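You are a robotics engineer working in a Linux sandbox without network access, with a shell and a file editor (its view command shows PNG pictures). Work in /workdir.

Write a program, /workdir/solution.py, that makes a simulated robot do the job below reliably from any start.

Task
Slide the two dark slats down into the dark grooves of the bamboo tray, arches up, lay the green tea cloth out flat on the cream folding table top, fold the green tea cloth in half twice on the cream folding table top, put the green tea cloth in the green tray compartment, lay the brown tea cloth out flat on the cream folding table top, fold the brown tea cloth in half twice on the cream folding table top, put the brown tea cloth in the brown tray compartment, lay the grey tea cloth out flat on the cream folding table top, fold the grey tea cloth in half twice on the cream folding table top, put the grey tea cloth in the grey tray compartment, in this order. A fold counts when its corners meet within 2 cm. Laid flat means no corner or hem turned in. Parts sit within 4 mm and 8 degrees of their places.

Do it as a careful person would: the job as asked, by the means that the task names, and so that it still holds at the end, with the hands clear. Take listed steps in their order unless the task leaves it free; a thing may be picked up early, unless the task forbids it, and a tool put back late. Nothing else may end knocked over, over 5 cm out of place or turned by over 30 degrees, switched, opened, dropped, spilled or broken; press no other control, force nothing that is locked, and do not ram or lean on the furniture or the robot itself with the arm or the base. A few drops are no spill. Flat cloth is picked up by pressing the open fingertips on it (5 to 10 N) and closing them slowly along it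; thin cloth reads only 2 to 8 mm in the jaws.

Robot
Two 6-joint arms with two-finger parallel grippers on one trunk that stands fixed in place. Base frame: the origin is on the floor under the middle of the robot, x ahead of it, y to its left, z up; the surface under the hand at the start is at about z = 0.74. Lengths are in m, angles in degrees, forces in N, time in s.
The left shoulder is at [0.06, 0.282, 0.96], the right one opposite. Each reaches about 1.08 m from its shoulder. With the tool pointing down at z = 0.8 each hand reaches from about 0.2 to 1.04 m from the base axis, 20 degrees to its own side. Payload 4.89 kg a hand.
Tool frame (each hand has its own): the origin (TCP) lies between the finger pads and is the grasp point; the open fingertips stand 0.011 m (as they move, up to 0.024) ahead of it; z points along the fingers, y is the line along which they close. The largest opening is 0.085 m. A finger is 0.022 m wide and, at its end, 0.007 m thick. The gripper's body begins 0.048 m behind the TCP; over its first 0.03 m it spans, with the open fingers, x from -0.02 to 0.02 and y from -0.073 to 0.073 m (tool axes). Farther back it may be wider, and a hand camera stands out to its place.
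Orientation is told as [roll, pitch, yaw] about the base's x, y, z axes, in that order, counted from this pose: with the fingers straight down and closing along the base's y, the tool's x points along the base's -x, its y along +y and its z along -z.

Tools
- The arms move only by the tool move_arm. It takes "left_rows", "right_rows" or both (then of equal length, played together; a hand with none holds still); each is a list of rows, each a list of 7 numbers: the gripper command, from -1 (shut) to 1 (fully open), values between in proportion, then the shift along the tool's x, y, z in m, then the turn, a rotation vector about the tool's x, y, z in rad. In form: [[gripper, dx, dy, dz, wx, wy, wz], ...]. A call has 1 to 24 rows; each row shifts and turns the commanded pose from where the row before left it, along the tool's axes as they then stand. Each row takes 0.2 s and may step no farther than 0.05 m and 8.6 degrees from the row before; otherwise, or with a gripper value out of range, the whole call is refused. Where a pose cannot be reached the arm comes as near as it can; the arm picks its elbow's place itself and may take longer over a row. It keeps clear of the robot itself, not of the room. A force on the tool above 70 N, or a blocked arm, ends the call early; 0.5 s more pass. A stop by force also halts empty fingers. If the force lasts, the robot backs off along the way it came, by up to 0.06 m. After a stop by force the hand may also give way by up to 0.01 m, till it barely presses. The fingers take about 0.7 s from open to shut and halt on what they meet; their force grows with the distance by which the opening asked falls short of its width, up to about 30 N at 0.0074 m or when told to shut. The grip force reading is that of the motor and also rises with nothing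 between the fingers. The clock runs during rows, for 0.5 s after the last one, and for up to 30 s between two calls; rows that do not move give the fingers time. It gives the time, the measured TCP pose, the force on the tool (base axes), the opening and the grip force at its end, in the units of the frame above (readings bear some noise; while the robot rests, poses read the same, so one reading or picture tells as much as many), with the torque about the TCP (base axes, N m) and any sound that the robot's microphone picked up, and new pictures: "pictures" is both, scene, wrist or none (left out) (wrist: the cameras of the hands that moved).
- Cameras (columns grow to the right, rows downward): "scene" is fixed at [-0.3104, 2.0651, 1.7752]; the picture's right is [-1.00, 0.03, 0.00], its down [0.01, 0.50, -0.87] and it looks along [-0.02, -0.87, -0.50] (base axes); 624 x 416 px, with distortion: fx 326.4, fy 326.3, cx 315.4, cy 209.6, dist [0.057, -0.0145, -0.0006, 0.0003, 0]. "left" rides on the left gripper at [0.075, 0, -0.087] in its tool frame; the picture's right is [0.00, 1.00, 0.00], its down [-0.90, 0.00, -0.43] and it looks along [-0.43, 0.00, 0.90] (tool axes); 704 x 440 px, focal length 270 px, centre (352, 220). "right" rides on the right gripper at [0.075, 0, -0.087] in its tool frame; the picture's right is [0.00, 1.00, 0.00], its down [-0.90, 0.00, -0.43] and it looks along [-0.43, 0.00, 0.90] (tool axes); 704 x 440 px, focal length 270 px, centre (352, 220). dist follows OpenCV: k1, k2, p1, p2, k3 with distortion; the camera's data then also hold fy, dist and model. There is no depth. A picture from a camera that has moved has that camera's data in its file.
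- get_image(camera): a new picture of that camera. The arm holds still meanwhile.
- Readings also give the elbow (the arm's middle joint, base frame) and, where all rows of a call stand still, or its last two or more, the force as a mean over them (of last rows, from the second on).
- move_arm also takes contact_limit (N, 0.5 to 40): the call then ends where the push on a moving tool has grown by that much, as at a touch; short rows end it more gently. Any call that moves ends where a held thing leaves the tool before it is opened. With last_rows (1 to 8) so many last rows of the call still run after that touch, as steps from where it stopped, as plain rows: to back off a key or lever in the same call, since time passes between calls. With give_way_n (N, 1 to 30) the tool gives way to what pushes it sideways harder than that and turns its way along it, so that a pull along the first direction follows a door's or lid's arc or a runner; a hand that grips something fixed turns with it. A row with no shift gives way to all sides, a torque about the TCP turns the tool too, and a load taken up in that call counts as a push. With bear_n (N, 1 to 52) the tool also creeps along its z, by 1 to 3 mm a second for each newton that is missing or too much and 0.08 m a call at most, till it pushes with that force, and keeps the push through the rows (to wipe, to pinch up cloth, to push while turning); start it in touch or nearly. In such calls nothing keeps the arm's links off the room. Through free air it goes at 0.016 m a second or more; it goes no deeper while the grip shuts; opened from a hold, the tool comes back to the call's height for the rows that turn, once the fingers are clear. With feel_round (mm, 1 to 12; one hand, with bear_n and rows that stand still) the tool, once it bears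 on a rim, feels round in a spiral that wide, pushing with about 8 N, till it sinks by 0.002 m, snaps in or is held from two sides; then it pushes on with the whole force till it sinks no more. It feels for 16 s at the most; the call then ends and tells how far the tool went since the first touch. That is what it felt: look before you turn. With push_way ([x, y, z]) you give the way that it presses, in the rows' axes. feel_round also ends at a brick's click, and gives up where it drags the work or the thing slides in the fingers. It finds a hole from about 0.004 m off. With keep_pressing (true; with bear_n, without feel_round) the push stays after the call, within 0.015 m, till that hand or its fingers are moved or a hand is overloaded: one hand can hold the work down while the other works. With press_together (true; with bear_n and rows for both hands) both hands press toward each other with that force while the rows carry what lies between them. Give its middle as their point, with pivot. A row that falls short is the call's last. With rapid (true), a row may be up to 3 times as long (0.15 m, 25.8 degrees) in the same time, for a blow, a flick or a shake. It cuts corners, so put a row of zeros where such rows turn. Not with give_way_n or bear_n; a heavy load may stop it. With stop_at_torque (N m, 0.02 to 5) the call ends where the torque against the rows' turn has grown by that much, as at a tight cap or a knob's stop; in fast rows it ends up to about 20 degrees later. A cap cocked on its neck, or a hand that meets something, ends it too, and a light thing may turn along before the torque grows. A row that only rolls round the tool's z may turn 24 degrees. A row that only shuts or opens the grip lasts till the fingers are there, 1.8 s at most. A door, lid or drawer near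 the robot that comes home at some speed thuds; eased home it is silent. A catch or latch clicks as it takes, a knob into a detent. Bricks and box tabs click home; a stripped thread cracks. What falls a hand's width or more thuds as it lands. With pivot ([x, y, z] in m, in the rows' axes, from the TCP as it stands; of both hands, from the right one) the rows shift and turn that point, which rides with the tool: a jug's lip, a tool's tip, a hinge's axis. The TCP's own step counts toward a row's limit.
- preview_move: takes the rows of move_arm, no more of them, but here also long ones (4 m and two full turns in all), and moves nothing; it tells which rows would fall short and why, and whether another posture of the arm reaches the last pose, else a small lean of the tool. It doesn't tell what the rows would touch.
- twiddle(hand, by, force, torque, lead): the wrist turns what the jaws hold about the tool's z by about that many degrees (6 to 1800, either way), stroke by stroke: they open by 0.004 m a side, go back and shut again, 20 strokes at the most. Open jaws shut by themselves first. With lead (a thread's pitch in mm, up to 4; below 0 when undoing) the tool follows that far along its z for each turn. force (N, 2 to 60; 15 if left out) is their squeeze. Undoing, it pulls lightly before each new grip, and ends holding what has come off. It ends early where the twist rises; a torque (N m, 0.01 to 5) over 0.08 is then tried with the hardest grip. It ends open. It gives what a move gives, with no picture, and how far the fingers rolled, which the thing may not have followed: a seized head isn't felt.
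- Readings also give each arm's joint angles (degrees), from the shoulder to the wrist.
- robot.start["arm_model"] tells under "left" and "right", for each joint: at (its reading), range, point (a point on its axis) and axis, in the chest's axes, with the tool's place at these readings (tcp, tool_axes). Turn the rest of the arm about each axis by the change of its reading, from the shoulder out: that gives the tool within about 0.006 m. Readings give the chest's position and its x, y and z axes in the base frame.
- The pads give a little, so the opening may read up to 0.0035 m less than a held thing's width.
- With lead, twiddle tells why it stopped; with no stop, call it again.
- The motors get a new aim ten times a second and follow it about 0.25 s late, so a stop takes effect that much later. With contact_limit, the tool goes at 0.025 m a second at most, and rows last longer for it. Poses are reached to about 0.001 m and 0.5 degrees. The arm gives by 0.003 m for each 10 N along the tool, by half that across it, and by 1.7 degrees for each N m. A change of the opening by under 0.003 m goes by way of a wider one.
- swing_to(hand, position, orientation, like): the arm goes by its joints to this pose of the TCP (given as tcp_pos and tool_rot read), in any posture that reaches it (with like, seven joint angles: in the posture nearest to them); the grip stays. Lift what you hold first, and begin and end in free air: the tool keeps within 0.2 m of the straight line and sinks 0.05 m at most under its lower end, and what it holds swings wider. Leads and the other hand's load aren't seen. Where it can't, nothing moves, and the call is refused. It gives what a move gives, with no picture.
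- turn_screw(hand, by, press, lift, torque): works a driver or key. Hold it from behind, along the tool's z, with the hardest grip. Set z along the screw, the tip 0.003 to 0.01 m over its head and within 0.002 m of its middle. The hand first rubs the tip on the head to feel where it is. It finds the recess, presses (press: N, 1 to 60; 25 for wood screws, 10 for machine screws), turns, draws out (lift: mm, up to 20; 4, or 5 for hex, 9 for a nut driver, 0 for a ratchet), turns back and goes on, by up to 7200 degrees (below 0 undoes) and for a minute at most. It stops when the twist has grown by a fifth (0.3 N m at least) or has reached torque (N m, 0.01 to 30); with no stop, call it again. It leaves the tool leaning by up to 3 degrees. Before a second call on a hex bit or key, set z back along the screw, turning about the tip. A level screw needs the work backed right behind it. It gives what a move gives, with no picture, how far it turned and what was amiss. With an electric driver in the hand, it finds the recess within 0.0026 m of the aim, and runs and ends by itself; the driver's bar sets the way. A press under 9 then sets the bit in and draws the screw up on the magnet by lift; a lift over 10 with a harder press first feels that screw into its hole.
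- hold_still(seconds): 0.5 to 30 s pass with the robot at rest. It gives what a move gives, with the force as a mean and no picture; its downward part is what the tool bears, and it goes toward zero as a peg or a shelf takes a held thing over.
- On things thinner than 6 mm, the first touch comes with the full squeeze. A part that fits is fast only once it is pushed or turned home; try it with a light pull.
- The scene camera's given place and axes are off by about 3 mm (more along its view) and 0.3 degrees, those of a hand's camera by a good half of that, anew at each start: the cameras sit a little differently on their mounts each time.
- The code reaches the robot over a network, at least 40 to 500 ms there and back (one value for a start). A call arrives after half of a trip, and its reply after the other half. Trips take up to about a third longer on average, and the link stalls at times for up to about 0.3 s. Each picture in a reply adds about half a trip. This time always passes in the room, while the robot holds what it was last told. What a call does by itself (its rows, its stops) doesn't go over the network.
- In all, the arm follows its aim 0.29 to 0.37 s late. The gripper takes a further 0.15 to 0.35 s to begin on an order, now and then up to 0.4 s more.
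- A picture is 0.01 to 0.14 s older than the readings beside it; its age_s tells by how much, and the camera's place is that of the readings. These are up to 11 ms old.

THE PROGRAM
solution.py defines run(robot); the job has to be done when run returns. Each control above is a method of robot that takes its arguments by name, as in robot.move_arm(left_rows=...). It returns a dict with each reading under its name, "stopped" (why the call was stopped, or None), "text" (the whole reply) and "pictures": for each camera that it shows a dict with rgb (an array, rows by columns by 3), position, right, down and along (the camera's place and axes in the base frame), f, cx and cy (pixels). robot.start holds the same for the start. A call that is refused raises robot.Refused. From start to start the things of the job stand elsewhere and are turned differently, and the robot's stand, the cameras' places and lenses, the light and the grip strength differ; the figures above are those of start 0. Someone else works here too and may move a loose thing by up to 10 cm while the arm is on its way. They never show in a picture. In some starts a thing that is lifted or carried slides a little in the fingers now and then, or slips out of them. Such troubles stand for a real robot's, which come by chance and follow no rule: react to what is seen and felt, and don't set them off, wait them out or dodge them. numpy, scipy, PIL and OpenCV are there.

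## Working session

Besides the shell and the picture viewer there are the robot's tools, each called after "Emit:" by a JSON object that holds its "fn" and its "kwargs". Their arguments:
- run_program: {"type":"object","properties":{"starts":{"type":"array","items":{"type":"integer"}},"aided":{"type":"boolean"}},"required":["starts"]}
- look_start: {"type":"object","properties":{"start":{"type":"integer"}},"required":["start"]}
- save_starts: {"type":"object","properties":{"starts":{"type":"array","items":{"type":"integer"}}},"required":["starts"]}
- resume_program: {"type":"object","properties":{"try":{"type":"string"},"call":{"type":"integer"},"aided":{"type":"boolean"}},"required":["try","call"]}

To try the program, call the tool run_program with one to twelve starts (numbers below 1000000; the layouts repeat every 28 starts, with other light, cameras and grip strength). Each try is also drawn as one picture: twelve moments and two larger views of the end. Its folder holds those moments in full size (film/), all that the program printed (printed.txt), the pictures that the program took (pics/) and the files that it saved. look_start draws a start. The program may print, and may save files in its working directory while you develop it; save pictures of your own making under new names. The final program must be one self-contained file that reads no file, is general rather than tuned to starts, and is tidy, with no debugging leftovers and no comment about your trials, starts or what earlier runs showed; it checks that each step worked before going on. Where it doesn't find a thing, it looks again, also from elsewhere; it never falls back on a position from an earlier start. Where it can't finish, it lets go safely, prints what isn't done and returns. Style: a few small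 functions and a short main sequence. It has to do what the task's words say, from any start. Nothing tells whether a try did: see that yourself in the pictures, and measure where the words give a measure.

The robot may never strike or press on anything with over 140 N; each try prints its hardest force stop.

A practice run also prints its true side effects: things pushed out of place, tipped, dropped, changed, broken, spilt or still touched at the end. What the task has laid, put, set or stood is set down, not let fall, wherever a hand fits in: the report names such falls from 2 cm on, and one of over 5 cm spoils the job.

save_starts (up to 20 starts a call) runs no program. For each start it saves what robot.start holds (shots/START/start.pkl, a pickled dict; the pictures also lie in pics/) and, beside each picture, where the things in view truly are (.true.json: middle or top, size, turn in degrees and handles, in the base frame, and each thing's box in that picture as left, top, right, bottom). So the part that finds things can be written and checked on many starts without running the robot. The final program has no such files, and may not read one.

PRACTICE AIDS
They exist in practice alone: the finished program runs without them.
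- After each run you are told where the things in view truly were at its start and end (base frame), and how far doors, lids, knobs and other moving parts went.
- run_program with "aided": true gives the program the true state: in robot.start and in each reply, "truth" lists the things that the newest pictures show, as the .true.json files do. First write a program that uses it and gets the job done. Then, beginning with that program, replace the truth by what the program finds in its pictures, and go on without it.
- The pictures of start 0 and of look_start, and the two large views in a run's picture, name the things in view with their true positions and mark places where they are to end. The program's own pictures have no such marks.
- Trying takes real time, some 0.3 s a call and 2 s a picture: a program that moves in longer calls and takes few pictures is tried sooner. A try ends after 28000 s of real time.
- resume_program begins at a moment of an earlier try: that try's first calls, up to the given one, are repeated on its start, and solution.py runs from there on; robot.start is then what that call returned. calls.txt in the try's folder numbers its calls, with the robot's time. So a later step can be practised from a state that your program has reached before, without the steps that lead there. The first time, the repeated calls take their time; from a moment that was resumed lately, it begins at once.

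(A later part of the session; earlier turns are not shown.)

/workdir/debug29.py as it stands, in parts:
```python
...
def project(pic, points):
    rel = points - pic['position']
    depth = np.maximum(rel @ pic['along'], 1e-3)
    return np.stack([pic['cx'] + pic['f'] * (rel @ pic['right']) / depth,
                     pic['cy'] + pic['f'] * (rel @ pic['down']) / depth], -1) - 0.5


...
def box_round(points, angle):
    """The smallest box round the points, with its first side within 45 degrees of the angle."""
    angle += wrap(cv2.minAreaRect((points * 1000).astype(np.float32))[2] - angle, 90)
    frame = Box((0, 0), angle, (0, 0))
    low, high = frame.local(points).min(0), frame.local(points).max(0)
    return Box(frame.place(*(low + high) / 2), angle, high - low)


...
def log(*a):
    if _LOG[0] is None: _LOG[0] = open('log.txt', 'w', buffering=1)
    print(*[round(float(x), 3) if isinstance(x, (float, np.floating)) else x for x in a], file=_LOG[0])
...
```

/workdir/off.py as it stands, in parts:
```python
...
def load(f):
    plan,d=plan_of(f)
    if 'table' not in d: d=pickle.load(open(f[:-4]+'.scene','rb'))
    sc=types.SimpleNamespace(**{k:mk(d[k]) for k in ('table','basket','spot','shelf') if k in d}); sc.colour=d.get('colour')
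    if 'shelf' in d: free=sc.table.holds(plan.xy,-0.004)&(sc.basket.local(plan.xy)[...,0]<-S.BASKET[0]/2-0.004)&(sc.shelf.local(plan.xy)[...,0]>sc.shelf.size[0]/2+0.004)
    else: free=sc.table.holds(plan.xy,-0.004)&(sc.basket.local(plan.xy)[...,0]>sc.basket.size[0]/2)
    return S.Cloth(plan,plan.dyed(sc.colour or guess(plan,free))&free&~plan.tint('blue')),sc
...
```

View /workdir/v/a.jpg

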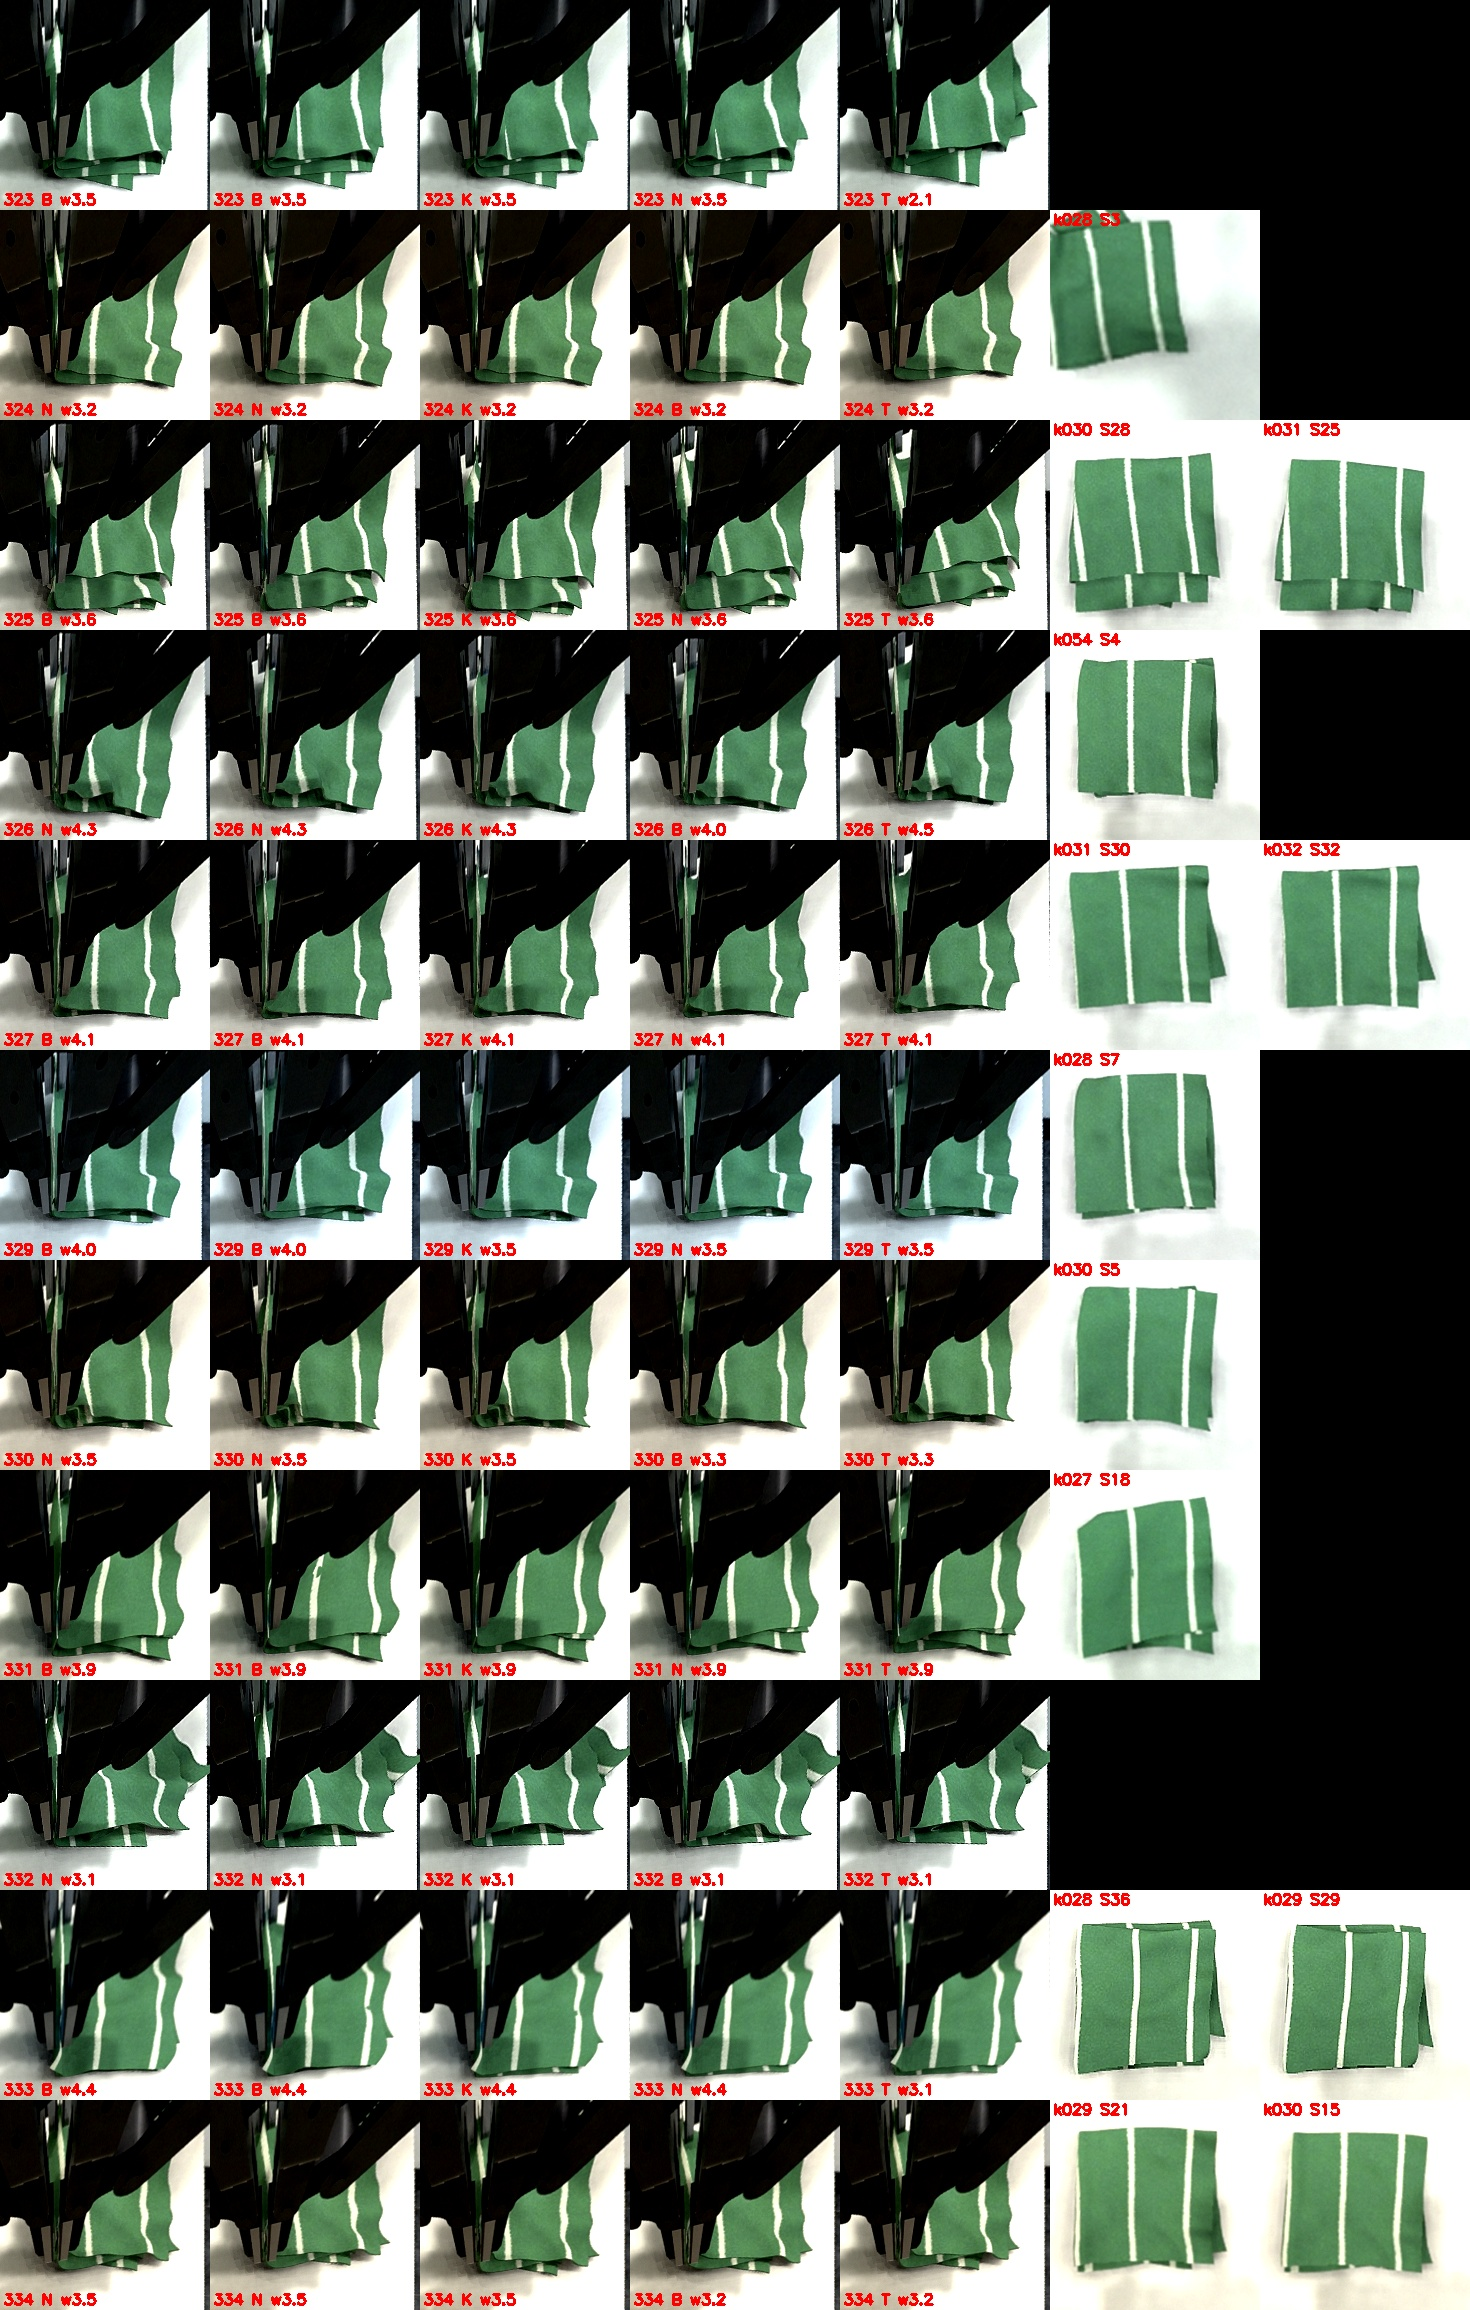

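```bash
cd /workdir; rm -f v/a.jpg; python3 hv.py 030 tray 250 0 12; cat dev/p1c_slats.py; grep -v "^  #" runs/030_start326/log.txt | head -50 | cut -c1-110
```

```text
# ---------------------------------------------------------------- the slats

SLAT = (0.168, 0.042)               # its length and its height
SLAT_GRIP = 0.027                   # the height at which a standing slat is gripped
SLAT_GAP = 0.018
SEATED = 0.0365                     # the hand is lower than this once the slat in it is down in its grooves


def reddish(plan):
    return plan.seen & (cv2.GaussianBlur(plan.hue @ np.float32([1, 0.5]), (0, 0), 0.6) > 0.09)


def slat_cells(plan, tray):
    """The cells that show a slat: what is red outside the basket, or on the tray's brown patch less red than that."""
    mm, patch, floor = round(0.001 / plan.cell), Box(tray.centre, tray.angle, PAD), plan.lowered(FLOOR)
    outer, inner = patch.holds(floor, 0.004), patch.holds(floor, -0.005) & plan.seen
    red = opened(reddish(plan) & ~outer & ~hull(cluster(plan.tint('blue'), 50 * mm, 2 * mm)), mm)
    redness = cv2.GaussianBlur(plan.hue.sum(2), (0, 0), mm)
    wood = blob(inner & (redness < np.median(redness[inner]) - 0.05), 2 * mm, mm) if inner.any() else inner
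    return red | outer & hull(wood | red & patch.holds(floor, 0.007))


def find_slats(plan, tray, beyond):
    """Boxes round the slats that are this far along the tray or more; a lying one's second axis points to its arch."""
    boxes = []
    for cells in patches(plan, slat_cells(plan, tray) & (tray.local(plan.xy)[..., 1] > beyond), 0.0005):
        points = plan.xy[cells]
        frame = Box((0, 0), tray.angle + wrap(bearing(np.linalg.eigh(np.cov(points.T))[1][:, 1]) - tray.angle, 180), (0, 0))
        low, high = np.percentile(frame.local(points), (0.2, 99.8), 0)
        box = Box(frame.place(*(low + high) / 2), frame.angle, high - low)
        if abs(box.size[0] - SLAT[0]) < 0.025 and box.size[1] < 0.09 and plan.seen[grown(cells, 3)].all():
            foot = box.local(points[np.abs(box.local(points)[:, 0]) > 0.06])[:, 1].mean()
            boxes.append(Box(box.centre, wrap(box.angle + 180), box.size) if box.size[1] > 0.025 and foot > 0 else box)
    return boxes


def sight_slat(arms, scene, beyond, passed):
    """Finds the loose slat nearest to the tray's middle, bar so many passed over, and looks at it from straight above."""
    tray = scene.tray
    for place in ((0, 0.2), (0, 0.31), (0, 0), (0.15, 0.31), (0.2, 0), (0, 0.4)):
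        plan = look(arms, 'right', tray.place(*place), 0.38, tray.angle, 0.42, 0.022)
        slats = sorted(find_slats(plan, tray, beyond), key=lambda box: dist(box.centre, tray.centre))
        slats = slats[passed % len(slats):][:1] if slats else []
        for _ in range(4):
            if not slats:
                break
            xy, yaw = slats[0].centre, tray.angle + wrap(slats[0].angle - tray.angle, 180)
            plan = look(arms, 'right', xy, OVERHEAD, yaw, 0.16, 0.025, 0.0005)
            slats = sorted(find_slats(plan, tray, beyond), key=lambda box: dist(box.centre, xy))
            log(plan.name, 'slat', [(tray.local(slat.centre) * 1000, round(slat.angle), slat.size * 1000) for slat in slats[:1]])  #dbg
            if slats and dist(slats[0].centre, xy) < 0.005:
                return slats[0]
    raise Trouble('no slat is to be seen')


def has_slat(arms):
    return 0.003 < arms.width('right') < 0.008


def take_slat(arms, slat):
    """Grips the standing slat by its arch and draws it up; False if it isn't there any more."""
    grip = pose(slat.centre, SLAT_GRIP, slat.angle)
    arms.travel({'right': grip}, {'right': max(SLAT_GAP, 2 * slat.size[1] - 0.004)})
    arms.settle('right', raised(grip, 0.036))
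    if arms.move({'right': [grip]}, step=0.005, contact_limit=5):
        arms.grip(['right'], 0)
        if has_slat(arms):
            arms.move({'right': [raised(grip, 0.02)]}, step=0.01)
            arms.move({'right': [raised(grip, 0.055)]}, step=0.025)
    return has_slat(arms)


def camera_skew(arms):
    """How far to the side of the fingers the camera shows the slat that they hold."""
    here, pic = arms.where('right'), arms.picture('right')
    keep('held', pic=pic)  #dbg
    hand = Box(here, here[3], (0, 0))
    covered = np.zeros(pic['rgb'].shape[:2], np.uint8)
    covered[235:] = 1
    plan = Plan(pic, covered, hand.place(-0.065, 0), 0.05, here[2] - TABLE_Z + 0.008, 0.0002)
    local = hand.local(plan.xy)
    points = local[blob(reddish(plan) & (np.abs(local[..., 1]) < 0.009) & (local[..., 0] < -0.04), 3, 3)]
    log('skew', len(points), points[:, 1].mean() * 1000 if len(points) else None)  #dbg
    return points[:, 1].mean() if len(points) > 1000 else 0.


def set_slat(arms, tray, along):
    """Feels the held slat into its grooves, giving way at the end that catches, and pushes it home; True once it is."""
    height = lambda: arms.where('right')[2] - TABLE_Z
    arms.move({'right': [pose(tray.place(0, along), height(), tray.angle)]}, step=0.035)
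    shift = 0.
    for _ in range(5):
        above = pose(tray.place(shift, along), 0.065, tray.angle)
        arms.settle('right', above)
        if not has_slat(arms):
            break
        arms.move({'right': [raised(above, -0.021)]}, step=0.002, contact_limit=3)
        before = np.inf
        while 0.046 < height() < before - 0.0025:
            before = height()
            spiral = [0.002 * np.sin(np.pi * k / 16) * heading(55 * k) for k in range(1, 17)]
            arms.play({'right': [shifted(arms.aim['right'], step) for step in spiral]}, bear_n=3.5)
            log('wiggled', before, height(), arms.force('right'), tray.axes @ arms.reply['right_ft_torque'][:2])  #dbg
        if height() < 0.046:
            arms.play({'right': [arms.aim['right']] * 13}, bear_n=7)
            log('pushed', height(), arms.force('right'), tray.axes @ arms.reply['right_ft_torque'][:2])  #dbg
        if height() < SEATED:
            return has_slat(arms)
        shift += 0.002 * np.sign(tray.axes[1] @ arms.reply['right_ft_torque'][:2])
    return False


def stand_slat(arms, tray, hand, aside=0.):
    """Stands the held slat level on the tray's floor, slantwise in the nearest compartment, for a new grip."""
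    above = pose(tray.place(0, PITCH) - aside * heading(tray.angle - 45), 0.085, tray.angle - 45)
    arms.move({hand: [raised(arms.aim[hand], max(0, above[2] - arms.aim[hand][2])), above]}, step=0.03)
    arms.move({hand: [raised(above, -0.075)]}, step=0.004, contact_limit=3)
    for force in (12, 1):
        arms.play({hand: [arms.aim[hand]] * 8}, bear_n=force)
    arms.grip([hand], SLAT_GAP)
    arms.move({hand: [raised(arms.aim[hand], 0.05)]}, step=0.02)


def raise_slat(arms, tray, slat):
    """Picks a lying slat up by its edges and turns its arch up, for the left hand to stand it; False if it isn't gripped."""
    above = pose(slat.centre, 0.045, slat.angle)
    offered = pose(tray.place(0.06, PITCH), 0.26, tray.angle - 90, 90 * tray.axes[0])
    taken = pose(tray.place(0.056, PITCH + 0.05), 0.257, tray.angle - 90)
    back = pose(tray.place(0.02, -0.15), 0.22, offered[3])
    arms.travel({'right': above}, {'right': SLAT[1] + 0.01})
    arms.move({'right': [above]})
    arms.move({'right': [raised(above, -0.055)]}, step=0.004, contact_limit=3)
    arms.move({'right': [raised(arms.aim['right'], 0.002)]})
    arms.grip(['right'], SLAT[1] - 0.008)
    if arms.width('right') < SLAT[1] - 0.004:
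        return False
    if arms.move({'right': [raised(above, 0.03), pose(offered, 0.26, offered[3]), offered]}) and arms.settle('right', offered):
        arms.travel({'left': raised(taken, 0.06)}, {'left': 0.025})
        arms.settle('left', taken)
        arms.grip(['left'], 0)
        arms.grip(['right'], SLAT[1] + 0.014)
        arms.move({'left': [shifted(taken, step @ tray.axes) for step in np.array([(0.04, 0), (0.04, 0.12)])]})
        if arms.move({'right': [back]}):
            stand_slat(arms, tray, 'left', 0.05)
        arms.travel({'left': AWAY})
    return True


def make_room(arms, tray):
    """Draws the tray back a little with the fingertips, away from a slat that has fallen against its end."""
    start = pose(tray.place(0, 0.03), FLOOR + 0.004, tray.angle)
    arms.travel({'right': start}, {'right': 0.})
    arms.move({'right': [raised(start, 0.02), start]}, step=0.03)
    arms.play({'right': [shifted(start, -way * tray.axes[1]) for way in np.linspace(-0.01, 0.025, 15).clip(0)]}, bear_n=12)


def nudge_slat(arms, tray, slat):
    """Draws a lying slat away from what it lies against, with the fingertips on its face."""
    along = tray.local(slat.centre)[1]
    free = PITCH * round(along / PITCH) if along < TRAY[1] / 2 - 0.01 else TRAY[1] / 2 + SLAT[1] / 2 + 0.011
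    way = slat.axes[1] * np.sign((free - along) * tray.axes[1] @ slat.axes[1])
    above = pose(slat.centre + (slat.size[1] - SLAT[1] + 0.004) / 2 * way, 0.055, slat.angle)
    arms.travel({'right': above}, {'right': 0.})
    arms.move({'right': [above]})
    arms.move({'right': [raised(above, -0.055)]}, step=0.004, contact_limit=2)
    steps = np.linspace(-0.3, 1, 9).clip(0) * min(0.012, abs(free - along) + 0.002)
    arms.play({'right': [shifted(arms.aim['right'], step * way) for step in steps]}, bear_n=3)


def seat_slats(arms, scene):
    """Slides a slat down into each pair of grooves, the farther one first."""
    skew, has_room = None, False
    for along, beyond in ((-PITCH / 2, -1), (PITCH / 2, -0.06)):
        is_down, passed = False, 0
        for _ in range(12):
            plan, tray = sight_tray(arms, scene, along), scene.tray
            if is_down and plan.at(reddish(plan) * 1., tray.place(np.linspace(-0.07, 0.07, 20), along)).mean() > 0.8:
                log('SEATED', arms.reply['time_s'])  #dbg
                break
            slat, is_down = sight_slat(arms, scene, beyond, passed), False
            if not has_room and -0.005 < tray.local(slat.centre)[1] - TRAY[1] / 2 < slat.size[1] / 2 + 0.011:
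                make_room(arms, tray)
                has_room = True
            elif slat.size[1] > 0.025:
                if slat.size[1] > 0.052 or not raise_slat(arms, tray, slat):
                    nudge_slat(arms, tray, slat)
                    passed += 1
            elif take_slat(arms, slat):
                skew = camera_skew(arms) if skew is None else skew
                is_down = set_slat(arms, tray, along - skew)
                if has_slat(arms) and not is_down:
                    stand_slat(arms, tray, 'right')
            arms.grip(['right'], max(SLAT_GAP, arms.width('right') + 0.01))
        else:
            raise Trouble('a slat does not go into its grooves')
Tue Dec 22 15:49:38 2026
k002_right tray 2 [ 612.189 -194.302] 44.895
k004_right slat [(array([ -1.216, 287.726]), 45, array([165.461,   7.934]))]
skew 4781 0.856
wiggled 0.056 0.041 [ 1.4  0.1 -0.5] [-0.021  0.007]
pushed 0.035 [-1.2 -1.1  6.2] [ 0.015 -0.198]
k006_right tray 2 [ 609.903 -193.579] 44.707
SEATED 42.4
k007_right tray 2 [ 609.904 -193.488] 44.832
k009_right slat [(array([ -0.345, 325.108]), 45, array([165.56 ,   7.144]))]
k010_right tray 1 [ 608.709 -192.845] 45.0
k012_right slat [(array([  0.458, 103.273]), -137, array([155.481,  37.889]))]
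k013_right tray 1 [ 609.074 -192.592] 45.0
k015_right slat [(array([ 56.88 , 179.378]), 134, array([162.661,  41.983]))]
k016_right tray 1 [ 609.261 -192.247] 44.683
k018_right slat [(array([ 60.692, 183.029]), 138, array([162.286,  41.799]))]
k019_right tray 1 [ 609.314 -191.996] 45.0
k021_right slat [(array([ 55.872, 178.099]), 134, array([162.427,  41.772]))]
k023_right tray 1 [ 610.526 -192.497] 44.421
k026_right slat [(array([ 50.291, 134.625]), -54, array([154.282,  38.248]))]
k027_right slat [(array([ 50.029, 134.035]), -54, array([154.502,  37.929]))]
k029_right tray 1 [ 610.516 -192.466] 44.454
k032_right slat [(array([ 30.108, 137.225]), -53, array([154.454,  37.871]))]
k033_right slat [(array([ 30.308, 137.061]), -53, array([154.471,  37.903]))]
k034_right tray 1 [ 609.183 -192.231] 44.68
k036_right slat [(array([ -1.334, 165.323]), -1, array([166.512,   4.405]))]
pushed 0.029 [-3.8 -2.1  9. ] [ 0.064 -0.049]
k037_right tray 2 [ 609.897 -192.81 ] 44.703
SEATED 306.9
k039_left basket [-0.176  0.053] 48.504 [0.155 0.516]
k040_left basket [-0.176  0.053] 48.42 [0.155 0.517]
k041_left basket [-0.265  0.067] 46.073 [0.154 0.516]
k042_left basket [-0.265  0.067] 46.095 [0.154 0.516]
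k043_right fetch green 0.998 [0.069 0.096]
pinch {'right': 2.1}
k044_left basket [0.117 0.066] 45.759 [0.154 0.516]
k045_left area 0.587
flat? [0.315 0.145 0.254 0.007] [ 90. 157.  83. 100.] [0.156 0.315] 17.272
worth 1.023
pair [(0.54, 123), (1.0, 85)] -1.0
pinch {'right': 3.2, 'left': 2.6}
sense -1.0 [-88, -88]
span 0.199
k046_left area 0.784
flat? [0.166 0.241 0.234 0.212] [ 78.  75.  99. 151.] [0.244 0.239] 72.329
worth 2.419
pair [(1.0, 99), (0.99, 75)] -1.0
pinch {'right': 1.7, 'left': 2.7}
sense -1.0 [86, 86]
span 0.157
```

View /workdir/v/a.jpg

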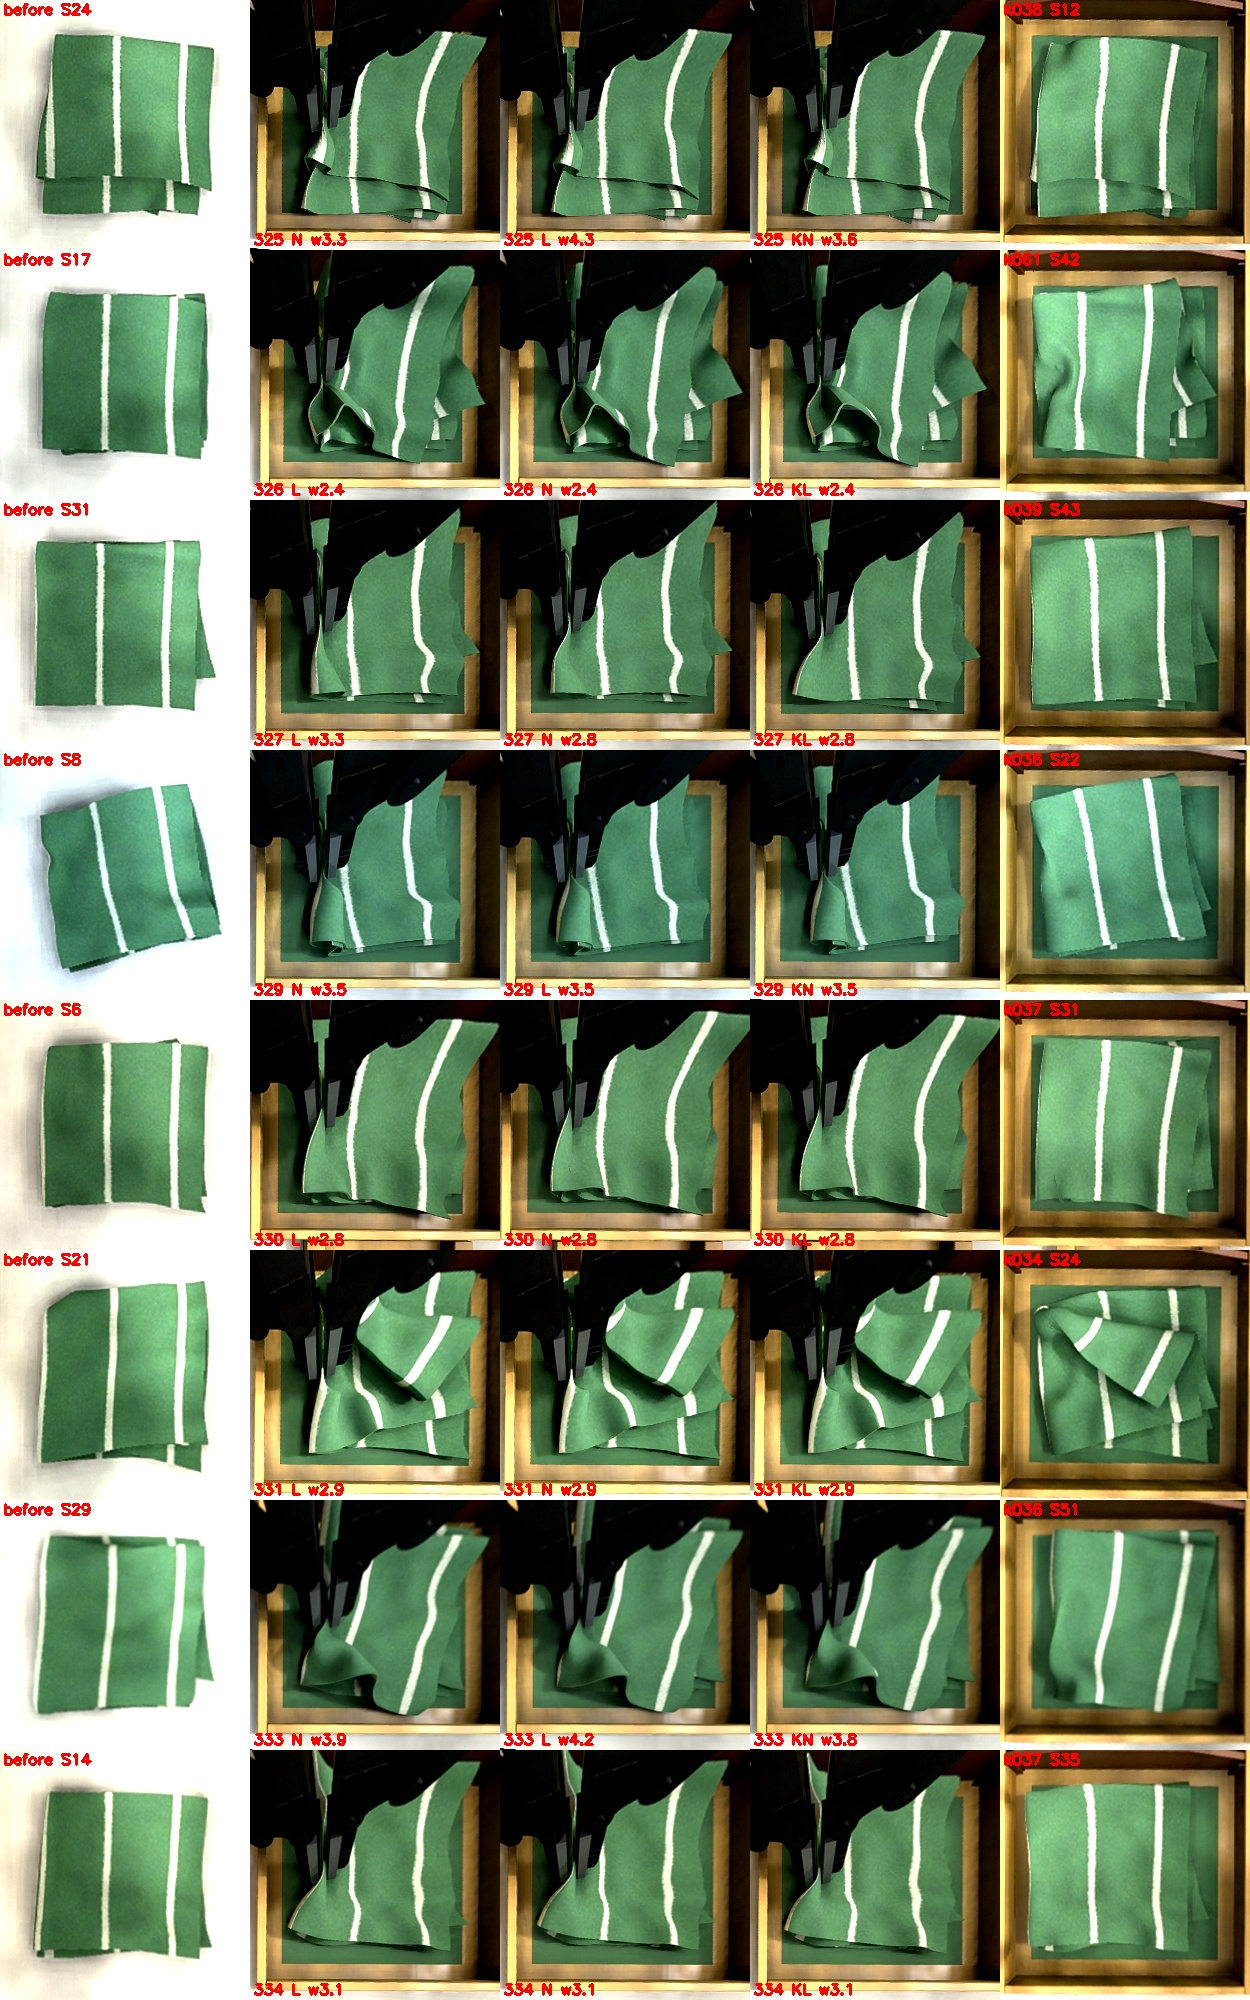

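```bash
cd /workdir; rm -f v/a.jpg; cat > st.py <<'E'
import glob,re,pickle,cv2,numpy as np,sys,off
S=off.S
rows=[]
for d in sorted(glob.glob('runs/029_start*')+glob.glob('runs/030_start*')):
    h=None;areas=[]
    for l in open(d+'/log.txt'):
        w=l.split()
        if len(w)>1 and w[1]=='area':
            areas.append(w[0])
            if h: rows.append([99,d,h,w[0],flat,first]); h=None; pend=1
        if w and w[0]=='FLAT': flat=areas[-1]; areas=[]
        if w and (w[0]=='HANG2' or w[0]=='HELD' and w[1].startswith('fold')): h=areas[-1]; first=areas[0]
        elif rows and len(w)>1 and w[1]=='SPREAD' and rows[-1][1]==d and rows[-1][3]==w[0]: rows[-1][0]=int(w[4])
rows.sort()
def rect(f,hx,hy,sc,angle=45,flip=1):
    cl=off.load(f)[0]; b=S.box_round(cl.outline,angle); pic=cl.plan.pic
    nx,ny=int(2*hx*sc),int(2*hy*sc)
    g=np.stack(np.meshgrid(np.linspace(-hx,hx,nx),flip*np.linspace(-hy,hy,ny)),-1); xy=b.centre+g@b.axes
    px=S.project(pic,np.dstack([xy,np.full((ny,nx),0.743)])).astype(np.float32)
    im=cv2.remap(np.asarray(pic['rgb'],np.float32),px,None,cv2.INTER_CUBIC)[...,::-1]
    m=np.median(im[ny//3:2*ny//3,nx//3:2*nx//3].max(2))
    return np.clip((im*130/m-130)*2.2+150,0,255).astype(np.uint8).copy()
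if __name__=='__main__':
    ims=[]
    for s,d,h,k,fl,first in rows[int(sys.argv[1]):int(sys.argv[2])]:
        im=np.hstack([rect(f'{d}/{h}.pkl',.138,.08,1080),rect(f'{d}/{k}.pkl',.08,.08,1080,135)])
        cv2.putText(im,f'{d[-3:]}/{k[:4]} {s}',(3,12),0,0.5,(0,0,255),2); ims.append(im)
    while len(ims)%4: ims.append(ims[0]*0)
    cv2.imwrite('v/a.jpg',np.vstack([np.hstack(ims[i:i+4]) for i in range(0,len(ims),4)]))
E
python3 st.py 0 40
```

```text
(no output)
```

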